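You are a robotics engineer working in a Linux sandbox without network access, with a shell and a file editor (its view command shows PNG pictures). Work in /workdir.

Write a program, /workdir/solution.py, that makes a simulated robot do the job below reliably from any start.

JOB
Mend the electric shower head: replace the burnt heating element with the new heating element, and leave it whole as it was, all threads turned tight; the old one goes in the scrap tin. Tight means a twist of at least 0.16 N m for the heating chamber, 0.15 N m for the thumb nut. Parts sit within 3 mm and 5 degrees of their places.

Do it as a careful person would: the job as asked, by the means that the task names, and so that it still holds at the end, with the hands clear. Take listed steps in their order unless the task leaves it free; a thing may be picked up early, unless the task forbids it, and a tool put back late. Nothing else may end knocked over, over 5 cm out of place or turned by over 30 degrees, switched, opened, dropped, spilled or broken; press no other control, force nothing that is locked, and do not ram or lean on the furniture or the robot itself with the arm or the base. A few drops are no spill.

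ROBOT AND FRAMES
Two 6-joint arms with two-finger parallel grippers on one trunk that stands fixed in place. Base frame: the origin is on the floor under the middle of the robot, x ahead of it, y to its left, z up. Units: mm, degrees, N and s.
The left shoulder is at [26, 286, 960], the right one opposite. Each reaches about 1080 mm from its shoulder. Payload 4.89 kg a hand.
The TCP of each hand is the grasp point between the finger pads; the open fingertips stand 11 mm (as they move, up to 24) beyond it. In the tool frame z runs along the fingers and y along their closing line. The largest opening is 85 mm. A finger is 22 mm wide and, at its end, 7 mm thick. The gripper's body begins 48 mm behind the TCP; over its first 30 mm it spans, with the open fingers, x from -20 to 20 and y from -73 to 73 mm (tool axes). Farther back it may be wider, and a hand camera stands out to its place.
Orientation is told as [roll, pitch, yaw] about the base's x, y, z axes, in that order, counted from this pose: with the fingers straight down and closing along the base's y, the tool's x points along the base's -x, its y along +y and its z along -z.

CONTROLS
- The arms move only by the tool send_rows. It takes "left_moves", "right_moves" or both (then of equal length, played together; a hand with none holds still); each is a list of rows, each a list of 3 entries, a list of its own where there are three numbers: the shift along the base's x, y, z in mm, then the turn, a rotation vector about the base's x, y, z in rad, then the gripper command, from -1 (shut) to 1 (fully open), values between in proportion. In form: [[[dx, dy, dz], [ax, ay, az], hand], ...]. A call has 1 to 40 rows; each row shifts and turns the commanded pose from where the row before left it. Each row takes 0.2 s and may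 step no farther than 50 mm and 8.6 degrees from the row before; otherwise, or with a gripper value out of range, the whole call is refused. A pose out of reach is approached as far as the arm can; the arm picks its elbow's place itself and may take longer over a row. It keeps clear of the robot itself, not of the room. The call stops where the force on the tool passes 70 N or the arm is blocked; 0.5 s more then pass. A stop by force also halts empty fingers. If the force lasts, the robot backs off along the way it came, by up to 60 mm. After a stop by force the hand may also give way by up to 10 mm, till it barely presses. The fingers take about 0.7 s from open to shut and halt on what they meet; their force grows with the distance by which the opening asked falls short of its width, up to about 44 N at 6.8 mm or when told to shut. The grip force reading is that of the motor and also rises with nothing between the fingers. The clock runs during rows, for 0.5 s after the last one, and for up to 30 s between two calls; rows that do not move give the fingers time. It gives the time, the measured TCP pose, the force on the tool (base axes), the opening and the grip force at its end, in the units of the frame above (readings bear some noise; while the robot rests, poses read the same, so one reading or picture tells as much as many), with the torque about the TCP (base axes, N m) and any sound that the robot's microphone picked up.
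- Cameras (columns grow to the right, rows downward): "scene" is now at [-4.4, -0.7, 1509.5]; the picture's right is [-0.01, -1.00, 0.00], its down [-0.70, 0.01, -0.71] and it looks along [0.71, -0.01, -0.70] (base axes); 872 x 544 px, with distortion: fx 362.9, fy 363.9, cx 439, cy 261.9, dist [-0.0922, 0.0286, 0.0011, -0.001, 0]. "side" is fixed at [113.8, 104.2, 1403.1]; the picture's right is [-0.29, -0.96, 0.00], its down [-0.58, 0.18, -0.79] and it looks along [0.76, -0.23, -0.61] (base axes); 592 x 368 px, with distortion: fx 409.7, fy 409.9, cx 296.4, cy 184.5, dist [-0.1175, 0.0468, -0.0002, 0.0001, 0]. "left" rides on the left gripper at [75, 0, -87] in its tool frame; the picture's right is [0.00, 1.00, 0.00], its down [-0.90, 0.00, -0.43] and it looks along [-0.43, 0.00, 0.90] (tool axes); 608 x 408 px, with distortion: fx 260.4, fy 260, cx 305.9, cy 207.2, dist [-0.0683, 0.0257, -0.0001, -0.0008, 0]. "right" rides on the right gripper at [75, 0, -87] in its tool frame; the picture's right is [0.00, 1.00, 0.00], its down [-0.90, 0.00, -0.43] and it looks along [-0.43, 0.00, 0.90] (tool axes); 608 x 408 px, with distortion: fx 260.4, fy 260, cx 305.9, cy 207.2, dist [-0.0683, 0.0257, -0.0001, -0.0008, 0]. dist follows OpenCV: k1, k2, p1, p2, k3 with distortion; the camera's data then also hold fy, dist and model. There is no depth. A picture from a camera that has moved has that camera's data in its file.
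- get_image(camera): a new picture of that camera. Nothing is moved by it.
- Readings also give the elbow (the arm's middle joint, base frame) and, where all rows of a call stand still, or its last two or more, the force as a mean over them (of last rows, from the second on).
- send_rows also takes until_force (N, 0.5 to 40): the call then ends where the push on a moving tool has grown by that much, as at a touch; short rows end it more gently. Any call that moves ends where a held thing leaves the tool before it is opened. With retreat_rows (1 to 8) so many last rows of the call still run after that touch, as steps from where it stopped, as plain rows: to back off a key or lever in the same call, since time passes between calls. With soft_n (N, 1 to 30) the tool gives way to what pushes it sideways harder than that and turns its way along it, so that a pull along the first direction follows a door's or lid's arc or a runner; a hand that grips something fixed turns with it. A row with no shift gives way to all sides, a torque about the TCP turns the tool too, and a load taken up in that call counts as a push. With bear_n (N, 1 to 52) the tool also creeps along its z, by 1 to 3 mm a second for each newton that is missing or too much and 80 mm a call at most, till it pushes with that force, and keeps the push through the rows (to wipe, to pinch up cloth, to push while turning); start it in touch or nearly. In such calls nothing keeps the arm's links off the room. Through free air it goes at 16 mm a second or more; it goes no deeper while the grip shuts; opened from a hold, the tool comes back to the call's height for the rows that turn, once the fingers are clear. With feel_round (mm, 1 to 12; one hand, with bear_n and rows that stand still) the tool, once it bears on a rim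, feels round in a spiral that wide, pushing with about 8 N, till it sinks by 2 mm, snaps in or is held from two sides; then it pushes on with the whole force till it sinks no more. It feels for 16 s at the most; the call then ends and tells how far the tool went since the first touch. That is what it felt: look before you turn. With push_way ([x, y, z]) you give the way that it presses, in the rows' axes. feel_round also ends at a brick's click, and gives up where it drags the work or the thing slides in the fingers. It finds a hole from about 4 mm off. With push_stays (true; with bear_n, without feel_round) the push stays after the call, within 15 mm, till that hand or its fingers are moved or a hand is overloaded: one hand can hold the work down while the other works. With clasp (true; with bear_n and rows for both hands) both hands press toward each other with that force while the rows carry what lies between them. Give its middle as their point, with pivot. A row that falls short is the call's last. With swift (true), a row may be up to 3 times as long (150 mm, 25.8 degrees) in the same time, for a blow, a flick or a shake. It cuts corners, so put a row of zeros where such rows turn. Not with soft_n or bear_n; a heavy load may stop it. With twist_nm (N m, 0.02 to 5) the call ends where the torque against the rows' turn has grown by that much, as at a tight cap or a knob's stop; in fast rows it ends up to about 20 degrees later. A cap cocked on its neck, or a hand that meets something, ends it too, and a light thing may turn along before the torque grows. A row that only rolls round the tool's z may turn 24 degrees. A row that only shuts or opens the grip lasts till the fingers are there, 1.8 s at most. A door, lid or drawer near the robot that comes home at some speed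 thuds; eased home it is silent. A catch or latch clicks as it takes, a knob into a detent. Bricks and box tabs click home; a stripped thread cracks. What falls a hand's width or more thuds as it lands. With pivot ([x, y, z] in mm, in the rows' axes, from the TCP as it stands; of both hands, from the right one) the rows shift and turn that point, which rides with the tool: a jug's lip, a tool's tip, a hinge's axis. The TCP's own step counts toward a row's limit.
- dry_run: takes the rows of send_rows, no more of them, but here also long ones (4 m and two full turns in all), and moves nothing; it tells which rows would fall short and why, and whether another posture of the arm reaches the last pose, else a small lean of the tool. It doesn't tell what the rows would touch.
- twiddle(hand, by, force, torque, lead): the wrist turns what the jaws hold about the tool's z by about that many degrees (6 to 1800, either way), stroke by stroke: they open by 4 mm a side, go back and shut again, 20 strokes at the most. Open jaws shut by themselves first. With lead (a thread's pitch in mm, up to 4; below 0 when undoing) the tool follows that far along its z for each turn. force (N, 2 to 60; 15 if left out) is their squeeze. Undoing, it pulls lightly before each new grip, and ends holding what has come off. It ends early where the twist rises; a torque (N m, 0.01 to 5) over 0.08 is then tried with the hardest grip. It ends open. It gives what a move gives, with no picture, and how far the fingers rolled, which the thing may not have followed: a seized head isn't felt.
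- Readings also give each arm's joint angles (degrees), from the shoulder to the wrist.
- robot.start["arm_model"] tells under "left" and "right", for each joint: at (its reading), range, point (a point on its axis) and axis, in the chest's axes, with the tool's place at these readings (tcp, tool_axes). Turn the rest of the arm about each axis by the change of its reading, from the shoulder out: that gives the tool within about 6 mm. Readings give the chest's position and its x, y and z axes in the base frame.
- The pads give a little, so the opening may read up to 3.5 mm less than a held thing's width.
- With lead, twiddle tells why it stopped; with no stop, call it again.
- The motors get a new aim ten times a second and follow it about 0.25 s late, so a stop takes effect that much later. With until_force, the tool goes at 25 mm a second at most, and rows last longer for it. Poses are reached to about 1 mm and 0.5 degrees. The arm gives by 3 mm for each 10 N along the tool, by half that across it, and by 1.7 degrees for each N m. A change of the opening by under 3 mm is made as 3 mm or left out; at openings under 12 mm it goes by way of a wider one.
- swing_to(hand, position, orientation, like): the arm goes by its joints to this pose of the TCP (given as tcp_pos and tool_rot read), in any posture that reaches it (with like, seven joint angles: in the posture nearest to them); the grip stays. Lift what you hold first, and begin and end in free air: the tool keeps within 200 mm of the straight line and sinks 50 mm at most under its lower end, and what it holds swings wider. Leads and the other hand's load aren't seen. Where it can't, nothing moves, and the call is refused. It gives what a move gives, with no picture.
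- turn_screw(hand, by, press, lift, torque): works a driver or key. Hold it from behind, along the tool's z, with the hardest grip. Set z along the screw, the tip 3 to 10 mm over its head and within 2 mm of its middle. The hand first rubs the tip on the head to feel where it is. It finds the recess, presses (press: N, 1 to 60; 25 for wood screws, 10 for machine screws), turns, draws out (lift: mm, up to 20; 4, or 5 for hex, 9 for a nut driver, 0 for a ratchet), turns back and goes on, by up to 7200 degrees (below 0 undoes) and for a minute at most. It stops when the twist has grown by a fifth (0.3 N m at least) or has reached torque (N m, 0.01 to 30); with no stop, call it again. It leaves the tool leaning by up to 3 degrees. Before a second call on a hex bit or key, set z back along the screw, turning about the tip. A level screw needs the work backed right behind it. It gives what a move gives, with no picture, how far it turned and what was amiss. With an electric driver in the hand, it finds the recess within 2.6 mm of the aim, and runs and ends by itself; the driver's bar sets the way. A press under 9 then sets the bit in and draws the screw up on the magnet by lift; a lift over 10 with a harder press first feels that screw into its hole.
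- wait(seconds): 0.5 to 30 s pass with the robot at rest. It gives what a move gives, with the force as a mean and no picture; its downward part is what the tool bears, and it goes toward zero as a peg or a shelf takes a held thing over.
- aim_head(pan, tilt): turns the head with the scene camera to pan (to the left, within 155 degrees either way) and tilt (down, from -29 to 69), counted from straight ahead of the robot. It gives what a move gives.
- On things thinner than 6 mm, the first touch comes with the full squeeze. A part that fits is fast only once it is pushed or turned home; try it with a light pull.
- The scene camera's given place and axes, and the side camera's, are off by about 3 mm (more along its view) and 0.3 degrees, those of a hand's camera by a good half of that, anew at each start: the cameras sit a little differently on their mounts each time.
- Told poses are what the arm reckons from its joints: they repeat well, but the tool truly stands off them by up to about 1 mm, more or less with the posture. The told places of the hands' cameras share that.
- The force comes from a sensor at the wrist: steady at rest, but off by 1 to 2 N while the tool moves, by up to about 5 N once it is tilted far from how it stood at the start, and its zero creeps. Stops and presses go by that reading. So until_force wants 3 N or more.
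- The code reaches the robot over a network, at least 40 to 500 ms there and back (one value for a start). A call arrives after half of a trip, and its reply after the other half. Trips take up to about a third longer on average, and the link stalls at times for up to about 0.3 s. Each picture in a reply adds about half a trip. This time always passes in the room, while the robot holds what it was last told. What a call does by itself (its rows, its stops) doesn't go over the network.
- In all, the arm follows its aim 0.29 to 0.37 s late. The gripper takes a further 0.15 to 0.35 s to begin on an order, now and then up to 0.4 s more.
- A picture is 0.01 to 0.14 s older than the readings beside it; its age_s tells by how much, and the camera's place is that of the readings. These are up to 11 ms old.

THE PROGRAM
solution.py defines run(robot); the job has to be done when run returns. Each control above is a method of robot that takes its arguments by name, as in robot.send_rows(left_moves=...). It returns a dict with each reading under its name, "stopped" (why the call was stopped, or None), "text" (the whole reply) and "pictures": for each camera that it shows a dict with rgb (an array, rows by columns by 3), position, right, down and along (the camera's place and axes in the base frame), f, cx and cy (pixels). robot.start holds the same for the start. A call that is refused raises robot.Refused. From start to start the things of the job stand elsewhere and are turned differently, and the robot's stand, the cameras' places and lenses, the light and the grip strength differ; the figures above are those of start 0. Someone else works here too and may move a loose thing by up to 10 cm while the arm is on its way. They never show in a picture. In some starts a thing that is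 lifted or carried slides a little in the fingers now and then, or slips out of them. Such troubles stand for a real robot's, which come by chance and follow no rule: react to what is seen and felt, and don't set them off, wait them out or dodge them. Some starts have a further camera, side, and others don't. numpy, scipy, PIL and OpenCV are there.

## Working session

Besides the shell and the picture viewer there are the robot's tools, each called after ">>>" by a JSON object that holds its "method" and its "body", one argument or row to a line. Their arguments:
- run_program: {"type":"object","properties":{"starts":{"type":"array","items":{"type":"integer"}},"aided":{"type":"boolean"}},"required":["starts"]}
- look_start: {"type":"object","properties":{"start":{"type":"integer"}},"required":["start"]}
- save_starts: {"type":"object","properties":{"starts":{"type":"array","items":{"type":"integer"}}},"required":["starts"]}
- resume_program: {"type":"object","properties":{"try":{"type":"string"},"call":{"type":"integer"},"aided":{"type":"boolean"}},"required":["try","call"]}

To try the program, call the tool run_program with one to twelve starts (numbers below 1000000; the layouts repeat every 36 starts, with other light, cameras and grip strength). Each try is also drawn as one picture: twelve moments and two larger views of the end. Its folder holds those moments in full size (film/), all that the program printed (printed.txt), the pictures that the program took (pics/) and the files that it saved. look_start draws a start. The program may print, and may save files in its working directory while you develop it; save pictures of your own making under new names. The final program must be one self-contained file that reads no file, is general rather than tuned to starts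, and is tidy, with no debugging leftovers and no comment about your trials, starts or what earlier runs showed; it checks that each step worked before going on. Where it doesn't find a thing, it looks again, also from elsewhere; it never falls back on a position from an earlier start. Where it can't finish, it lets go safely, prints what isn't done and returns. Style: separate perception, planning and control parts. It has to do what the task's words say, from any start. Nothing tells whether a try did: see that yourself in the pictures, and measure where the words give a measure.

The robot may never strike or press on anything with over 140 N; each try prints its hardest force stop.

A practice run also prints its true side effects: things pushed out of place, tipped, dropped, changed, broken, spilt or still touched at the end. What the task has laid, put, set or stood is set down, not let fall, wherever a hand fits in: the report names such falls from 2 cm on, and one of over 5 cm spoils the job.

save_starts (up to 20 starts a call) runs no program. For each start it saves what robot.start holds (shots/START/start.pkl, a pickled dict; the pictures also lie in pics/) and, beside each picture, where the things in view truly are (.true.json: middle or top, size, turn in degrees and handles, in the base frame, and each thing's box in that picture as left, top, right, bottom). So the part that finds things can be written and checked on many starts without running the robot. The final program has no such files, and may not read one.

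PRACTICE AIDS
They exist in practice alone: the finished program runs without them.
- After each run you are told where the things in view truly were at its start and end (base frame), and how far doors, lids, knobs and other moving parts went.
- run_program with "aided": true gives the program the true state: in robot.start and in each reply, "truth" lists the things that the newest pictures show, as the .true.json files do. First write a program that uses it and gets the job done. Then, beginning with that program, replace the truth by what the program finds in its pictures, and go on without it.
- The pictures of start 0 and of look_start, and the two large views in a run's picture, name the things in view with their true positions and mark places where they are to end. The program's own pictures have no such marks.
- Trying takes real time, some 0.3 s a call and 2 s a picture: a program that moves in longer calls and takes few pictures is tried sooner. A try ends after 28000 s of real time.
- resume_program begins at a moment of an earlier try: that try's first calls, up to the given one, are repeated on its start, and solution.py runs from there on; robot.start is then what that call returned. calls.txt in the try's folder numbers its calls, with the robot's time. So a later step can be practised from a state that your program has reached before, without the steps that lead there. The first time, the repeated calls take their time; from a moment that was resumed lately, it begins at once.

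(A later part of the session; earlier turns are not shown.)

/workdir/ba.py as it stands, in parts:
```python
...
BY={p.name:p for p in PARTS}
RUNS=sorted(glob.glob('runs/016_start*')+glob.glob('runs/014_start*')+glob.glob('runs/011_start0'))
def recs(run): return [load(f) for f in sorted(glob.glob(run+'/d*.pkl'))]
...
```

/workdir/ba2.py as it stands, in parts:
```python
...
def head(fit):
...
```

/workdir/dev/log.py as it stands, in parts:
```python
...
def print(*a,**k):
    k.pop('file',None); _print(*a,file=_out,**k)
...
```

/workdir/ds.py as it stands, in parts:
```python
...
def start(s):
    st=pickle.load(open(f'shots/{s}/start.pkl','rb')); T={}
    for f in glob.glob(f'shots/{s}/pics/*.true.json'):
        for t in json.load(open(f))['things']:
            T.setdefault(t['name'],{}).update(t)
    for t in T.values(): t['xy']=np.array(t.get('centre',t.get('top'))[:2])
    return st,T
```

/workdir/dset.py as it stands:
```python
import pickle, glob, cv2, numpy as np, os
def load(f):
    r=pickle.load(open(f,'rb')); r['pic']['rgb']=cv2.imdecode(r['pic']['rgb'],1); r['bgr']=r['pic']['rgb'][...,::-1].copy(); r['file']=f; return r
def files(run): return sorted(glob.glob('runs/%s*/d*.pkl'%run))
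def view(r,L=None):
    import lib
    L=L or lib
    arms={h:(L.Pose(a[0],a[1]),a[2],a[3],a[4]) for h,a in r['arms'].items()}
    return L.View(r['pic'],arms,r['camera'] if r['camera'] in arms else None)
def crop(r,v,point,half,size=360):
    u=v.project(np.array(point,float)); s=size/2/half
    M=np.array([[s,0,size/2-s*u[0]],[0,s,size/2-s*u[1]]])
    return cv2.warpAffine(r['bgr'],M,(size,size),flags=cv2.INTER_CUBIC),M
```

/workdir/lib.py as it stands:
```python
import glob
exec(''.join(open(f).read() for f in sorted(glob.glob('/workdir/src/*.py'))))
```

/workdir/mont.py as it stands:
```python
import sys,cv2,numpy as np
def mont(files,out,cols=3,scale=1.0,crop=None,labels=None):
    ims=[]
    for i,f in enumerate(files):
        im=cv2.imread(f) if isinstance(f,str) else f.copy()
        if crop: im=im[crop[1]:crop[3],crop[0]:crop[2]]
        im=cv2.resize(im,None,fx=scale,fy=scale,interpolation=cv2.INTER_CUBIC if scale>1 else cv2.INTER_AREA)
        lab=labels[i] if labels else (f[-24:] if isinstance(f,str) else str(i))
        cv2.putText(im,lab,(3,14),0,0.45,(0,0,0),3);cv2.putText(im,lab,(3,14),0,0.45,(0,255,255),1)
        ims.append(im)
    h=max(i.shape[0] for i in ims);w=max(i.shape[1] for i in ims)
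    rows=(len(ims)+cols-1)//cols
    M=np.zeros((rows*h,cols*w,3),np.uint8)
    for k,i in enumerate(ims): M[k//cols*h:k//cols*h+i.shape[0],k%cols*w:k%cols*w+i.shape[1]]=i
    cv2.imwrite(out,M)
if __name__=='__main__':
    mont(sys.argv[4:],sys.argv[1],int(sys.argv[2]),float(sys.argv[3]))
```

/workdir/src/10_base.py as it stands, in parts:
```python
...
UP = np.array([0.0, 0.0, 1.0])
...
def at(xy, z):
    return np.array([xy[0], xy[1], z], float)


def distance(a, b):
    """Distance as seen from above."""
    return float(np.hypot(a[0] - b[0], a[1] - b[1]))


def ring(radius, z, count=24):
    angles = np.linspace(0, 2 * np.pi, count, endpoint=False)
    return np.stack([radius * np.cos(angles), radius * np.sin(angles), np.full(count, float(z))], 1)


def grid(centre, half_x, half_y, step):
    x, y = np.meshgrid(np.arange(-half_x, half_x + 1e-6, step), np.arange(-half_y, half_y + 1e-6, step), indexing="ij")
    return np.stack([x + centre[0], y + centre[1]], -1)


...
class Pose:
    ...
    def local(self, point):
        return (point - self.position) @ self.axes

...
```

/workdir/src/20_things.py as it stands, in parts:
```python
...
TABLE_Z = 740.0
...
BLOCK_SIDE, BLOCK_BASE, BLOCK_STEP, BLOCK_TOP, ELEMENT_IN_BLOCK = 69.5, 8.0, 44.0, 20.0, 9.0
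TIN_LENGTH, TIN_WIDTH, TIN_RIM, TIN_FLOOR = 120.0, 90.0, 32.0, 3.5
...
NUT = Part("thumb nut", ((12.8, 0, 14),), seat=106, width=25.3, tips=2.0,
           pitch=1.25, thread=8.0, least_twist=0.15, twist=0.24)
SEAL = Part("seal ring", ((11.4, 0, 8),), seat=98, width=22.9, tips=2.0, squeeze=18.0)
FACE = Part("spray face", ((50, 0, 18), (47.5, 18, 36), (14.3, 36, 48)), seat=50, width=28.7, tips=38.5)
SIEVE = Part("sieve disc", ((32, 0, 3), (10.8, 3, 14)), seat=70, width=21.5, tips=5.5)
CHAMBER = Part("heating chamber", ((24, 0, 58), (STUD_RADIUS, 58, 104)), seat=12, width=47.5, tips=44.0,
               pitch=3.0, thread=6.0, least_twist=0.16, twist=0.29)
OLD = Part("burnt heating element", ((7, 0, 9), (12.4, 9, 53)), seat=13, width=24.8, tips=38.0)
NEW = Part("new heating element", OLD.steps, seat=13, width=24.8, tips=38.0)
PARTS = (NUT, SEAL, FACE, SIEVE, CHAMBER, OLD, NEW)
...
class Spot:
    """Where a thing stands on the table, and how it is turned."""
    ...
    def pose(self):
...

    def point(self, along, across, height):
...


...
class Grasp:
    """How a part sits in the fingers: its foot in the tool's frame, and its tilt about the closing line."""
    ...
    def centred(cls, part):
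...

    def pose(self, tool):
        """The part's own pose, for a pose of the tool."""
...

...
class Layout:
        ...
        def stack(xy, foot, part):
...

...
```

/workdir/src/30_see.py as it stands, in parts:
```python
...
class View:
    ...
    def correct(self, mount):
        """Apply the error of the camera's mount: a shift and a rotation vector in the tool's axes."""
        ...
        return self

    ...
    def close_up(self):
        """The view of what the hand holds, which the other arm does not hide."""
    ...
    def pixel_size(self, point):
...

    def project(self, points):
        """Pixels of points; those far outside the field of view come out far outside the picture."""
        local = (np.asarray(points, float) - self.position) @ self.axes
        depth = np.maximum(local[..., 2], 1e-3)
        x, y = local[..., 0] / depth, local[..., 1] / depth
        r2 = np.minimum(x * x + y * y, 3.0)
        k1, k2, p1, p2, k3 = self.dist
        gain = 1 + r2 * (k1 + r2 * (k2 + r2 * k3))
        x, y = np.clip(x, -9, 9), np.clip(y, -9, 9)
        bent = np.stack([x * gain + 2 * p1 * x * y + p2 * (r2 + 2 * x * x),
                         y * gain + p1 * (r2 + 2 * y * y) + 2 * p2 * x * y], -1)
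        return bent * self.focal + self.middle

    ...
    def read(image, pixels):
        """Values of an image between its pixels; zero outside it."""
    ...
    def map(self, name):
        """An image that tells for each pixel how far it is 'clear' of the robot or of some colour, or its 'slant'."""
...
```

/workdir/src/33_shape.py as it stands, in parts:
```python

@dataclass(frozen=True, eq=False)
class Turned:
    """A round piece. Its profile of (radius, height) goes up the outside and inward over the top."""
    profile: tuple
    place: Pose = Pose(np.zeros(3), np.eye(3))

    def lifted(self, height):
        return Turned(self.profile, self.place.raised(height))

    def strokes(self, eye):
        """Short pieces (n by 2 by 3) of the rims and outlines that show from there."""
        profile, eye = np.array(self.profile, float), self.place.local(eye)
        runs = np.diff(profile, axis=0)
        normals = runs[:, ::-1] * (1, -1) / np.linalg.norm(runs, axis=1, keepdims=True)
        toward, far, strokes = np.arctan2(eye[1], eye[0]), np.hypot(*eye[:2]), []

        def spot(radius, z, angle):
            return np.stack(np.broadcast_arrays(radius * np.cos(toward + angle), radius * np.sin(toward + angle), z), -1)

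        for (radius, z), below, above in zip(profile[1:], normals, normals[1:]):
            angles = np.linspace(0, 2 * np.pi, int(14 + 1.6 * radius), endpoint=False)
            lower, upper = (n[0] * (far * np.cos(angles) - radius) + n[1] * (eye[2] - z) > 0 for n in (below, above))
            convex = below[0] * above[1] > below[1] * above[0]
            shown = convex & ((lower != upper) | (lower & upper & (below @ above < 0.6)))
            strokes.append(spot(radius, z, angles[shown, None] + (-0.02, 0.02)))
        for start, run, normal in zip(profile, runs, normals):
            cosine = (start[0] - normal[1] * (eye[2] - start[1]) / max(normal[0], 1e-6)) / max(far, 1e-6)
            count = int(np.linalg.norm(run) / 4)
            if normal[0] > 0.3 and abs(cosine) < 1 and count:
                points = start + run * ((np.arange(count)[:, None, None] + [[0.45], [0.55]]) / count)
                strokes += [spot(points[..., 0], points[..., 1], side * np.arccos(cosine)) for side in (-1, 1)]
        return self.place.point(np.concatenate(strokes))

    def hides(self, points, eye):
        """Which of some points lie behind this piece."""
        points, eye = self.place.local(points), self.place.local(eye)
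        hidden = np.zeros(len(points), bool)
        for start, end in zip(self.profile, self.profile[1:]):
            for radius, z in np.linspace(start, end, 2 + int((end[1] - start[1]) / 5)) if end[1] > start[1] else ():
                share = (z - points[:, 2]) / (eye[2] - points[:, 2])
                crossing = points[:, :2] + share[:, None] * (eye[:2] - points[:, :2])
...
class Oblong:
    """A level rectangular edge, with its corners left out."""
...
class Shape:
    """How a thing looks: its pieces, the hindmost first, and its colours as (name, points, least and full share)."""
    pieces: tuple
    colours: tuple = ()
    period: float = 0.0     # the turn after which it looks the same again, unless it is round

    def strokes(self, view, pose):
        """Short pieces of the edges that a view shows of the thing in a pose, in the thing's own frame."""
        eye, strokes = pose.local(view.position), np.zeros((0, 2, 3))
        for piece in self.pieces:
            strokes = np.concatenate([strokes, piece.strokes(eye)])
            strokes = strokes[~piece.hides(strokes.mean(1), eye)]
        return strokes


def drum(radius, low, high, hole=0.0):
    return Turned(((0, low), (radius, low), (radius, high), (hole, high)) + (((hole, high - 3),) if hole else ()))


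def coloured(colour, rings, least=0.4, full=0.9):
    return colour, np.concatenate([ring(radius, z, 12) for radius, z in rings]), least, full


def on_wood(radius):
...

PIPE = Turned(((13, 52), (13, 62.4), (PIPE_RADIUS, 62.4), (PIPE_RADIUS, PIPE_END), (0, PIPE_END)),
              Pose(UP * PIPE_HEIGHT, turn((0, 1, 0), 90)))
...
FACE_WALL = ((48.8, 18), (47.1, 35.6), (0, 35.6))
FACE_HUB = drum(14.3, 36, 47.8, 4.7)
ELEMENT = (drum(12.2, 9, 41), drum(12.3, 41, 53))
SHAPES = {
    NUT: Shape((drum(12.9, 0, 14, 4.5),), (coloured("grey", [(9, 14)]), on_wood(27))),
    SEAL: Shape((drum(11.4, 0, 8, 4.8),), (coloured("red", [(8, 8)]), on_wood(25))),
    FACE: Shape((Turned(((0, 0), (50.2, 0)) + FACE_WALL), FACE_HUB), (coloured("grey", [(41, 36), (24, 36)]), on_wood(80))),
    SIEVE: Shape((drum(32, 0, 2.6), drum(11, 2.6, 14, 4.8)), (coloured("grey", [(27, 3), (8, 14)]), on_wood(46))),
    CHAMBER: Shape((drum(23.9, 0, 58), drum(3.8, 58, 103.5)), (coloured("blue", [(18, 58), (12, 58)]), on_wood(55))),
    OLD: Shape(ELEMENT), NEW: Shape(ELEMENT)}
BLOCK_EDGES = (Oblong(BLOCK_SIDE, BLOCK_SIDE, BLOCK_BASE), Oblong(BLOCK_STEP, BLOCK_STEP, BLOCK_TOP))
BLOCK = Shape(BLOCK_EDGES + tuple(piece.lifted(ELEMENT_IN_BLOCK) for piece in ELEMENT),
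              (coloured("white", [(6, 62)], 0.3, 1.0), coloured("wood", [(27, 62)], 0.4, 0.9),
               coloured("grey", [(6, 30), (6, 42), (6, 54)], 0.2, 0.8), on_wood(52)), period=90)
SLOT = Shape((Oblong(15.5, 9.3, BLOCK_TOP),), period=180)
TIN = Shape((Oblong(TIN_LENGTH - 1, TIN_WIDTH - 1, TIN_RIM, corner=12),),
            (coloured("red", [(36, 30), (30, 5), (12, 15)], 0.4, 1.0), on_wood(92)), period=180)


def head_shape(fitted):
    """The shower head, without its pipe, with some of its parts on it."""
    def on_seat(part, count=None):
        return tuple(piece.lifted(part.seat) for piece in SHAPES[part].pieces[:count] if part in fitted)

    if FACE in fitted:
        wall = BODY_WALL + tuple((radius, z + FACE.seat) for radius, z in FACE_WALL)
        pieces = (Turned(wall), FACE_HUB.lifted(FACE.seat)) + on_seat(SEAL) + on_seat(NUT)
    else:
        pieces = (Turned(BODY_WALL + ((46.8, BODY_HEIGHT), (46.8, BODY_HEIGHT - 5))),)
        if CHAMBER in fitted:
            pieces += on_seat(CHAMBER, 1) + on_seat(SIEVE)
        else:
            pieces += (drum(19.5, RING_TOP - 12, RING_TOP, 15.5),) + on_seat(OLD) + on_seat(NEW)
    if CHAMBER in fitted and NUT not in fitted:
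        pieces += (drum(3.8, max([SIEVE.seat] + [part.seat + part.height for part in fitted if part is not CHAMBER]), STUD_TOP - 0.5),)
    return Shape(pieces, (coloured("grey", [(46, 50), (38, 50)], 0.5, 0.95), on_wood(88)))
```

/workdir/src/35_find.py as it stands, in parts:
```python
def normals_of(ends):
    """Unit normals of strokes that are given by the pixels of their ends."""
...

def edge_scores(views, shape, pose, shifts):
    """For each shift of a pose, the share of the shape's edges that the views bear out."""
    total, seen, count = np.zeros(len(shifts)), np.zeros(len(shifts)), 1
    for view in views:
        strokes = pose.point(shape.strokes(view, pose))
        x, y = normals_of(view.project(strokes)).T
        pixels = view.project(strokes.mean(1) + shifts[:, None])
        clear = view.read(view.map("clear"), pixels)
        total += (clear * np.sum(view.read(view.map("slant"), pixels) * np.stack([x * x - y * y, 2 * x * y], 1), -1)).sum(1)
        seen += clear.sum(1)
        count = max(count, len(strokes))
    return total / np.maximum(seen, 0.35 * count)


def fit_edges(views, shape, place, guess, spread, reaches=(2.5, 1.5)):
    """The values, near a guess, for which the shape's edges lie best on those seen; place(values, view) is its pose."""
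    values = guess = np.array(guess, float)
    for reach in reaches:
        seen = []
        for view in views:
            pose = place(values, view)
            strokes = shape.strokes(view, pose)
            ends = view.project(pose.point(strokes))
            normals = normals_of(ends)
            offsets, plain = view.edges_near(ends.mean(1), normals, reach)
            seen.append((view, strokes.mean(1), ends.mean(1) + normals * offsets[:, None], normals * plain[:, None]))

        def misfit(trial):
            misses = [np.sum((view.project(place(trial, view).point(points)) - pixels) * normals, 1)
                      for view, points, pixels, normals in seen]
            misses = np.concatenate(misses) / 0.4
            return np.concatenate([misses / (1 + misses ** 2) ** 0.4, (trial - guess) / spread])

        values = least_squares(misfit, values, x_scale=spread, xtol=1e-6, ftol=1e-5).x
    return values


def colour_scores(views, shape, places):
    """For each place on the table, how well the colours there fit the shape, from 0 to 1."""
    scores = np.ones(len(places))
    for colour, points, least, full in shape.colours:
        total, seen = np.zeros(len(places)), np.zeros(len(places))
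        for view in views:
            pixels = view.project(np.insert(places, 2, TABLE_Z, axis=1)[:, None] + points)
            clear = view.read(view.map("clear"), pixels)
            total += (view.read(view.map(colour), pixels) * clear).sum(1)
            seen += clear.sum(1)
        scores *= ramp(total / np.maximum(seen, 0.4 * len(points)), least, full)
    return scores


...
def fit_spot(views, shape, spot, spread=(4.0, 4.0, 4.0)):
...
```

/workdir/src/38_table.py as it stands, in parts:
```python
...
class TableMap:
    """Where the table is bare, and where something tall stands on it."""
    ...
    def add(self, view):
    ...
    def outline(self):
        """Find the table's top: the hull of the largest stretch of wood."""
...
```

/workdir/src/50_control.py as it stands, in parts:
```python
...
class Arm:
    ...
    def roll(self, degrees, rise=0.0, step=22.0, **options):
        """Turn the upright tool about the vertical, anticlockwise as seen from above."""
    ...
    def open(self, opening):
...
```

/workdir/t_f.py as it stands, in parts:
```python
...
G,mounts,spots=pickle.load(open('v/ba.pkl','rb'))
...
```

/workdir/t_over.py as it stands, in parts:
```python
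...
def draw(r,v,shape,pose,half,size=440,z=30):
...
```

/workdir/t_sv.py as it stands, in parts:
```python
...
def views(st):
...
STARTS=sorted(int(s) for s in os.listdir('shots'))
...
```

```bash
cd /workdir && python3 - <<'E'
s=open('src/35_find.py').read()
a=s.index('def edge_scores'); b=s.index('def fit_edges'); c=s.index('def colour_scores')
fit=s[b:c]
s=s[:a]+'''def edge_scores(view, shape, pose, shifts=np.zeros((1, 3)), most=1000, in_sight=0.35):
    """For each shift of a pose, the share of the shape's edges that a view bears out."""
    strokes = pose.point(shape.strokes(view, pose))
    strokes = strokes[::1 + len(strokes) // most]
    x, y = normals_of(view.project(strokes)).T
    pixels = view.project(strokes.mean(1) + shifts[:, None])
    clear = view.read(view.map("clear"), pixels)
    agreement = np.sum(view.read(view.map("slant"), pixels) * np.stack([x * x - y * y, 2 * x * y], 1), -1)
    return (clear * agreement).sum(1) / np.maximum(clear.sum(1), max(in_sight * len(strokes), 1))


'''+fit+'''def fit_spot(view, shape, spot, spread=(4.0, 4.0, 4.0)):
    values = fit_edges([view], shape, lambda values, _: Spot(values[:2], values[2]).pose, [*spot.xy, spot.yaw], spread)
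    return Spot(values[:2], values[2])


def level(places):
    return np.insert(np.reshape(places, (-1, 2)), 2, 0, axis=1)


def match(view, shape, guess, in_sight=0.35):
    """The shape's best fit to a view within a few pixels of a guess, however it is turned, as (score, spot)."""
    pixel = view.pixel_size(guess.point(0, 0, 30))
    shifts = level(grid((0, 0), 6 + 2 * pixel, 6 + 2 * pixel, 1.3 * pixel))
    turns = np.arange(-shape.period / 2, shape.period / 2, 2.5 * pixel + 1) if shape.period else [0.0]
    scores = np.array([edge_scores(view, shape, Spot(guess.xy, guess.yaw + by).pose, shifts, 300, in_sight) for by in turns])
    best_turn, best_shift = np.unravel_index(np.argmax(scores), scores.shape)
    spot = fit_spot(view, shape, Spot(guess.xy + shifts[best_shift, :2], guess.yaw + turns[best_turn]))
    return edge_scores(view, shape, spot.pose, in_sight=in_sight)[0], spot


def best_of(places, scores, count):
    """The places with the highest scores, none close to another."""
    scores, found = scores.copy(), []
    while len(found) < count and scores.max(initial=0) > 0.1:
        found.append(places[np.argmax(scores)])
        scores[np.linalg.norm(places - found[-1], axis=1) < 15] = 0
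    return found


def places_by_edges(view, shape, tiles, count=4):
    """Where, in some square tiles of the table, a view is most like a round shape."""
    places, scores = [np.zeros((0, 2))], [np.zeros(0)]
    for middle in tiles:
        if view.in_picture(at(middle, TABLE_Z), TILE):
            shifts = level(grid((0, 0), TILE / 2, TILE / 2, 1.6 * view.pixel_size(at(middle, TABLE_Z + 30))))
            places.append(middle + shifts[:, :2])
            scores.append(edge_scores(view, shape, Spot(middle).pose, shifts, 90, 0.6))
    return best_of(np.concatenate(places), np.concatenate(scores), count)


def red_places(view, tiles, count=3):
    """Where, in some square tiles of the table, a view shows a red patch of the tin's size."""
    places = np.reshape([grid(middle, TILE / 2, TILE / 2, 3.0) for middle in tiles], (-1, 2))

    def share(*rings):
        points = np.concatenate([ring(radius, TABLE_Z + z, 12) for radius, z in rings])
        return view.read(view.map("red"), view.project(level(places)[:, None] + points)).mean(1)

    return best_of(places, share((20, TIN_RIM), (40, TIN_RIM), (54, TIN_RIM)) - share((85, 10)), count)
'''
s="\n\nTILE = 60.0"+"\n"+s
open('src/35_find.py','w').write(s)

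s=open('src/30_see.py').read()
s=s.replace('''    def project(self, points):''','''    def in_picture(self, point, margin):
        """Whether a point is in the field of view, or within some mm of it."""
        return bool(np.all(np.abs(self.project(point) - self.middle) < self.middle + margin / self.pixel_size(point)))

    def project(self, points):''')
open('src/30_see.py','w').write(s)

s=open('src/33_shape.py').read()
a=s.index('def coloured'); b=s.index('PIPE = Turned')
s=s[:a]+s[b:]
import re
s=s.replace(''', and its colours as (name, points, least and full share)."""
    pieces: tuple
    colours: tuple = ()
''','''."""
    pieces: tuple
''')
a=s.index('SHAPES = {'); b=s.index('def head_shape')
s=s[:a]+'''SHAPES = {
    NUT: Shape((drum(12.9, 0, 14, 4.5),)),
    SEAL: Shape((drum(11.4, 0, 8, 4.8),)),
    FACE: Shape((Turned(((0, 0), (50.2, 0)) + FACE_WALL), FACE_HUB)),
    SIEVE: Shape((drum(32, 0, 2.6), drum(11, 2.6, 14, 4.8))),
    CHAMBER: Shape((drum(23.9, 0, 58), drum(3.8, 58, 103.5))),
    OLD: Shape(ELEMENT), NEW: Shape(ELEMENT)}
SPARE = Shape(tuple(piece.lifted(ELEMENT_IN_BLOCK) for piece in ELEMENT))
BLOCK = Shape((Oblong(BLOCK_SIDE, BLOCK_SIDE, BLOCK_BASE), Oblong(BLOCK_STEP, BLOCK_STEP, BLOCK_TOP)) + SPARE.pieces, period=90)
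SLOT = Shape((Oblong(15.5, 9.3, BLOCK_TOP),), period=180)
TIN = Shape((Oblong(TIN_LENGTH - 1, TIN_WIDTH - 1, TIN_RIM, corner=12),), period=180)


'''+s[b:]
s=s.replace('''    return Shape(pieces, (coloured("grey", [(46, 50), (38, 50)], 0.5, 0.95), on_wood(88)))''','''    return Shape(pieces)''')
open('src/33_shape.py','w').write(s)
E
cat > t_h.py <<'E'
from t_sv import *
import multiprocessing as mp, pickle
def one(s):
    cv2.setNumThreads(1)
    st,T=ds.start(s); V=views(st); M=TableMap()
    for v in V: M.add(v)
    M.outline(); tiles=M.places(12); out={}
    for name,shape,lead in (('spray face',head_shape(PARTS),None),('spares block',BLOCK,SPARE),('scrap tin',TIN,'red')):
        t=time.time(); res=[]
        for k,v in enumerate(V):
            c=red_places(v,tiles) if lead=='red' else places_by_edges(v,lead or shape,tiles)
            for j,xy in enumerate(c):
                sc,sp=match(v,shape,Spot(xy),.6); res.append((sc,distance(sp.xy,T[name]['xy']),k,j,*sp.xy))
        out[name]=(np.array(res),time.time()-t)
    return s,out
if __name__=='__main__':
    with mp.Pool(2) as p: R=p.map(one,STARTS[::int(sys.argv[1])])
    pickle.dump(R,open('v/sv.pkl','wb'))
    for name in R[0][1]:
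        print(name,np.mean([o[name][1] for s,o in R]).round(1),'s')
        for k in range(3):
            good=np.array([max([0]+[r[0] for r in o[name][0] if r[1]<20 and r[2]==k]) for s,o in R]); bad=np.array([max([0]+[r[0] for r in o[name][0] if r[1]>=20 and r[2]==k]) for s,o in R])
            print('  cam',k,'good',np.percentile(good,[0,5,25,50,90]).round(2),'bad',np.percentile(bad,[50,90,100]).round(2),'wins',(good>bad).mean().round(2))
E
export OMP_NUM_THREADS=1 OPENBLAS_NUM_THREADS=1; time python3 t_h.py 3
```

```text
spray face 3.1 s
  cam 0 good [0.   0.46 0.59 0.61 0.67] bad [0.38 0.46 0.51] wins 0.94
  cam 1 good [0.   0.   0.   0.39 0.68] bad [0.31 0.36 0.45] wins 0.59
  cam 2 good [0.   0.   0.42 0.6  0.71] bad [0.26 0.33 0.34] wins 0.84
spares block 1.8 s
  cam 0 good [0.53 0.53 0.56 0.59 0.65] bad [0.36 0.39 0.43] wins 1.0
  cam 1 good [0.   0.62 0.64 0.65 0.76] bad [0.33 0.38 0.43] wins 0.97
  cam 2 good [0.   0.   0.   0.52 0.67] bad [0.34 0.4  0.57] wins 0.56
scrap tin 1.7 s
  cam 0 good [0.   0.41 0.78 0.81 0.88] bad [0.   0.74 0.79] wins 0.94
  cam 1 good [0. 0. 0. 0. 0.] bad [0.45 0.61 0.8 ] wins 0.03
  cam 2 good [0.   0.58 0.83 0.87 0.92] bad [0.   0.45 0.77] wins 0.97
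real	1m47.030s
user	3m13.659s
sys	0m14.218s
```

```bash
cd /workdir && cat > t_i.py <<'E'
from t_sv import *
import pickle
from t_over import draw
R=pickle.load(open('v/sv.pkl','rb')); ims=[];lab=[]
for s,o in R:
    for name,shape,thr in (('spray face',head_shape(PARTS),.46),('spares block',BLOCK,.45),('scrap tin',TIN,.62)):
        res=o[name][0]; bad=[r for r in res if r[1]>=20 and r[0]>thr]
        good=max([0]+[r[0] for r in res if r[1]<20 and r[2]==0])
        if bad or good==0: st,T=ds.start(s); V=views(st)
        if good==0: bad.append([0,0,0,0,*T[name]['xy']])
        for r in bad:
            v=V[int(r[2])]; sc,sp=match(v,shape,Spot(np.array(r[4:6])),.6)
            ims.append(draw({'bgr':(v.rgb[...,::-1]*255).astype(np.uint8)},v,shape,sp.pose,50,260)); lab.append('%d %s c%d %.2f %.2f d%.0f'%(s,name[-5:],r[2],r[0],sc,r[1]))
print(len(ims)); mont(ims[:24],'v/m1.png',6,1,None,lab)
E
python3 t_i.py
```

```text
22
```

View /workdir/v/m1.png

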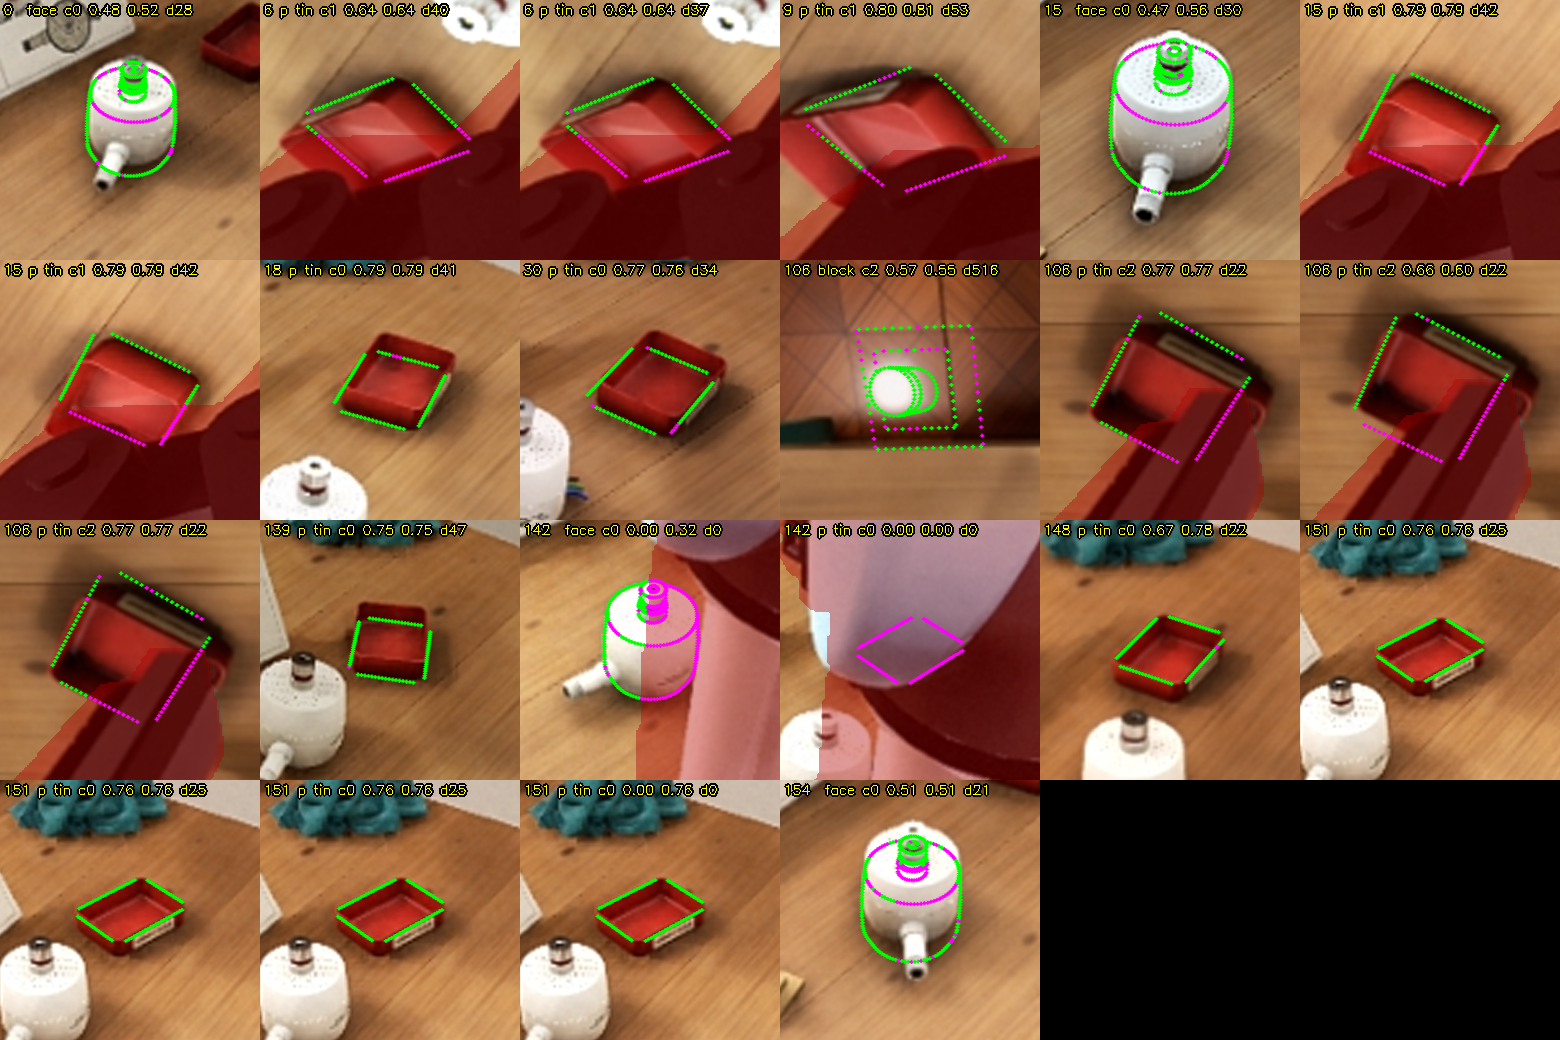

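```bash
cd /workdir && python3 - <<'E'
s=open('src/33_shape.py').read()
a=s.index('@dataclass(frozen=True, eq=False)\nclass Oblong'); b=s.index('def drum')
s=s[:a]+'''@dataclass(frozen=True, eq=False)
class Oblong:
    """A level rectangular edge without its corners. With a depth, the lower edges of its near sides show too."""
    length: float
    width: float
    z: float
    corner: float = 1.5
    depth: float = 0.0

    def strokes(self, eye):
        strokes = []
        for axis, side in product((0, 1), (-1, 1)):
            aside, half = np.roll((self.length / 2, self.width / 2), axis)
            heights = [self.z] + [self.z - self.depth] * bool(self.depth and side * eye[axis] > aside + 0.1 * eye[2])
            for z, along in product(heights, np.linspace(self.corner - half, half - self.corner, int(3 + half / 3))):
                strokes.append([(*np.roll((side * aside, along + step), axis), z) for step in (-0.2, 0.2)])
        return np.array(strokes)

    def hides(self, points, eye):
        return np.zeros(len(points), bool)


@dataclass(frozen=True, eq=False)
class Shape:
    """How a thing looks: its pieces, the hindmost first, and pieces in front of them whose edges do not count."""
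    pieces: tuple
    screens: tuple = ()
    period: float = 0.0     # the turn after which it looks the same again, unless it is round

    def strokes(self, view, pose):
        """Short pieces of the edges that a view shows of the thing in a pose, in the thing's own frame."""
        eye, strokes = pose.local(view.position), np.zeros((0, 2, 3))
        for piece in self.pieces + self.screens:
            if piece not in self.screens:
                strokes = np.concatenate([strokes, piece.strokes(eye)])
            strokes = strokes[~piece.hides(strokes.mean(1), eye)]
        return strokes


'''+s[b:]
s=s.replace("TIN_RIM, corner=12),)","TIN_RIM, corner=12, depth=TIN_RIM - 1),)")
open('src/33_shape.py','w').write(s)

s=open('src/35_find.py').read()
s=s.replace("TILE = 60.0","TILE = 60.0         # side of the squares in which the table is searched\nLIKE = 0.48         # least share of a shape's edges that a picture of the thing bears out")
s=s.replace("max(in_sight * len(strokes), 1))","max(in_sight * len(strokes), 18))")
s+='''

def find_near(view, shape, guess):
    """Where a thing is, if that is within a few mm of a guess, else None."""
    score, spot = match(view, shape, guess)
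    return spot if score > LIKE else None


def find_within(views, shape, tiles, others=()):
    """Where a thing is in some tiles of the table, but not at other things' places; None if it is not seen."""
    found = []
    for view in views:
        places = red_places(view, tiles) if shape is TIN else places_by_edges(view, SPARE if shape is BLOCK else shape, tiles)
        matches = [match(view, shape, Spot(xy), 0.6) for xy in places if all(distance(xy, other) > 25 for other in others)]
        found += [(score, spot, view) for score, spot in matches if score > LIKE - 0.04]

    def support(spot):
        return sum(max([score - 0.35 for score, each, seen_in in found if seen_in is view and distance(each.xy, spot.xy) < 50],
                       default=0) for view in views)

    def worth(entry):
        score, spot, view = entry
        return support(spot) + score - 0.05 * view.pixel_size(spot.point(0, 0, 0))

    return max(found, key=worth)[1] if found else None


def with_pipe(fitted):
    return Shape((PIPE,) + head_shape(fitted).pieces)


def find_pipe(view, head, fitted):
    """The head's place with the way its pipe points, or None if the pipe is not seen."""
    shape = Shape((PIPE,), screens=head_shape(fitted).pieces[:1])
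    yaws = np.arange(-180.0, 180.0, 1.5)
    scores = [edge_scores(view, shape, Spot(head.xy, yaw).pose, in_sight=0.6)[0] for yaw in yaws]
    return fit_spot(view, with_pipe(fitted), Spot(head.xy, yaws[np.argmax(scores)])) if max(scores) > LIKE else None


def calibrate(views, head, fitted):
    """From views of the head from all round: its place, and the error of the hand camera's mount."""
    def place(values, view):
        view.correct(values[3:])
        return Spot(values[:2], values[2]).pose

    values = fit_edges(views, with_pipe(fitted), place, [*head.xy, head.yaw] + [0.0] * 6,
                       np.array([5, 5, 5, 1.6, 1.6, 2.5, 0.003, 0.003, 0.003]), reaches=(4.0, 2.5, 1.5, 1.5))
    return Spot(values[:2], values[2]), values[3:]


def find_held(view, grasp):
    """How a part sits in the fingers now, given how it sat before, or None if it is not seen there."""
    view, shape, slides = view.close_up(), SHAPES[grasp.part], np.arange(-12.0, 12.1, 0.5)
    scores = edge_scores(view, shape, grasp.pose(view.tool), slides[:, None] * view.tool.axes[:, 2])
    values = fit_edges([view], shape, lambda values, _: Grasp(grasp.part, values[:3], values[3]).pose(view.tool),
                       [*(grasp.foot + UP * slides[np.argmax(scores)]), grasp.tilt], np.array([0.15, 0.1, 2.0, 0.15]))
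    found = Grasp(grasp.part, values[:3], values[3])
    return found, edge_scores(view, shape, found.pose(view.tool))[0]
'''
open('src/35_find.py','w').write(s)
E
cat > t_j.py <<'E'
from ba import *
import pickle,time
M=pickle.load(open('v/mounts.pkl','rb'))
out={}
from t_over import draw
ims=[];lab=[]
for run in RUNS[1:]:
    R=recs(run); m=M[run]; seq=''; last=None
    for r in R[9:]:
        if r['camera']!='right' or not r['held']: continue
        v=view(r).correct(m); p=BY[r['held']]; t=r['truth'].get(p.name)
        g,sc=find_held(v,Grasp.centred(p))
        d=g.foot-[0,0,p.hang]
        if t and 'centre' in t:
            T=v.tool.local(np.array(t['centre'],float))-[0,0,p.hang-p.height/2]
            out.setdefault(p.name,[]).append(np.r_[sc,d-T,d,g.tilt])
            if sc<.45 or abs(d-T)[2]>1.8: ims.append(draw(r,v.close_up(),SHAPES[p],g.pose(v.tool),45+p.radius*1.5,300,p.height/2)); lab.append('%s %s %.2f %s'%(run[-7:],r['file'][-8:-4],sc,(d-T).round(1)))
for k,a in sorted(out.items()):
    a=np.array(a); print('%-22s n%3d score min %.2f med %.2f  err mean %s sd %s | found mean %s sd %s'%(k,len(a),a[:,0].min(),np.median(a[:,0]),a[:,1:4].mean(0).round(2),a[:,1:4].std(0).round(2),np.median(a[:,4:],0).round(2),a[:,4:].std(0).round(2)))
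print(len(ims)); mont(ims[:24],'v/m1.png',6,1,None,lab)
E
python3 t_f.py >/dev/null 2>&1; python3 - <<'E'
from ba import *
import pickle
M={}
for run in RUNS:
    R=[load(run+'/d%03d.pkl'%i) for i in (6,7,8,9)]; M[run]=calibrate([view(r) for r in R],Spot(*R[-1]['head']),PARTS)[1]
pickle.dump(M,open('v/mounts.pkl','wb'))
E
python3 t_j.py
```

```text
burnt heating element  n 26 score min 0.65 med 0.75  err mean [-0.7  -0.29  0.55] sd [0.7  0.41 1.11] | found mean [-0.12  0.03  0.81  0.04] sd [0.08 0.1  1.17 0.05]
heating chamber        n 62 score min 0.61 med 0.73  err mean [ 0.12 -0.06  0.05] sd [0.54 0.52 0.56] | found mean [ 0.1  -0.05 -0.96 -0.05] sd [0.21 0.22 1.34 0.14]
new heating element    n 57 score min 0.52 med 0.69  err mean [-0.42 -0.1   0.17] sd [0.69 0.43 1.65] | found mean [-0.08 -0.01  0.24  0.03] sd [0.07 0.09 1.52 0.06]
seal ring              n 50 score min 0.52 med 0.63  err mean [-0.09  0.08  0.12] sd [0.6  0.42 0.9 ] | found mean [-0.01 -0.02 -0.33 -0.01] sd [0.04 0.07 1.1  0.02]
sieve disc             n 50 score min 0.52 med 0.72  err mean [-0.06  0.09  0.  ] sd [0.5  0.46 0.8 ] | found mean [ 0.27 -0.03  0.16 -0.11] sd [0.25 0.14 0.97 0.08]
spray face             n 53 score min 0.12 med 0.70  err mean [-0.01 -0.04 -1.91] sd [ 0.54  0.66 13.78] | found mean [ 0.05  0.02 -0.25 -0.  ] sd [0.49 0.26 1.88 0.09]
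thumb nut              n 59 score min 0.43 med 0.64  err mean [ 0.27 -0.02 -0.27] sd [0.7  0.45 1.24] | found mean [ 0.06 -0.    2.77 -0.03] sd [0.05 0.06 2.82 0.03]
31
```

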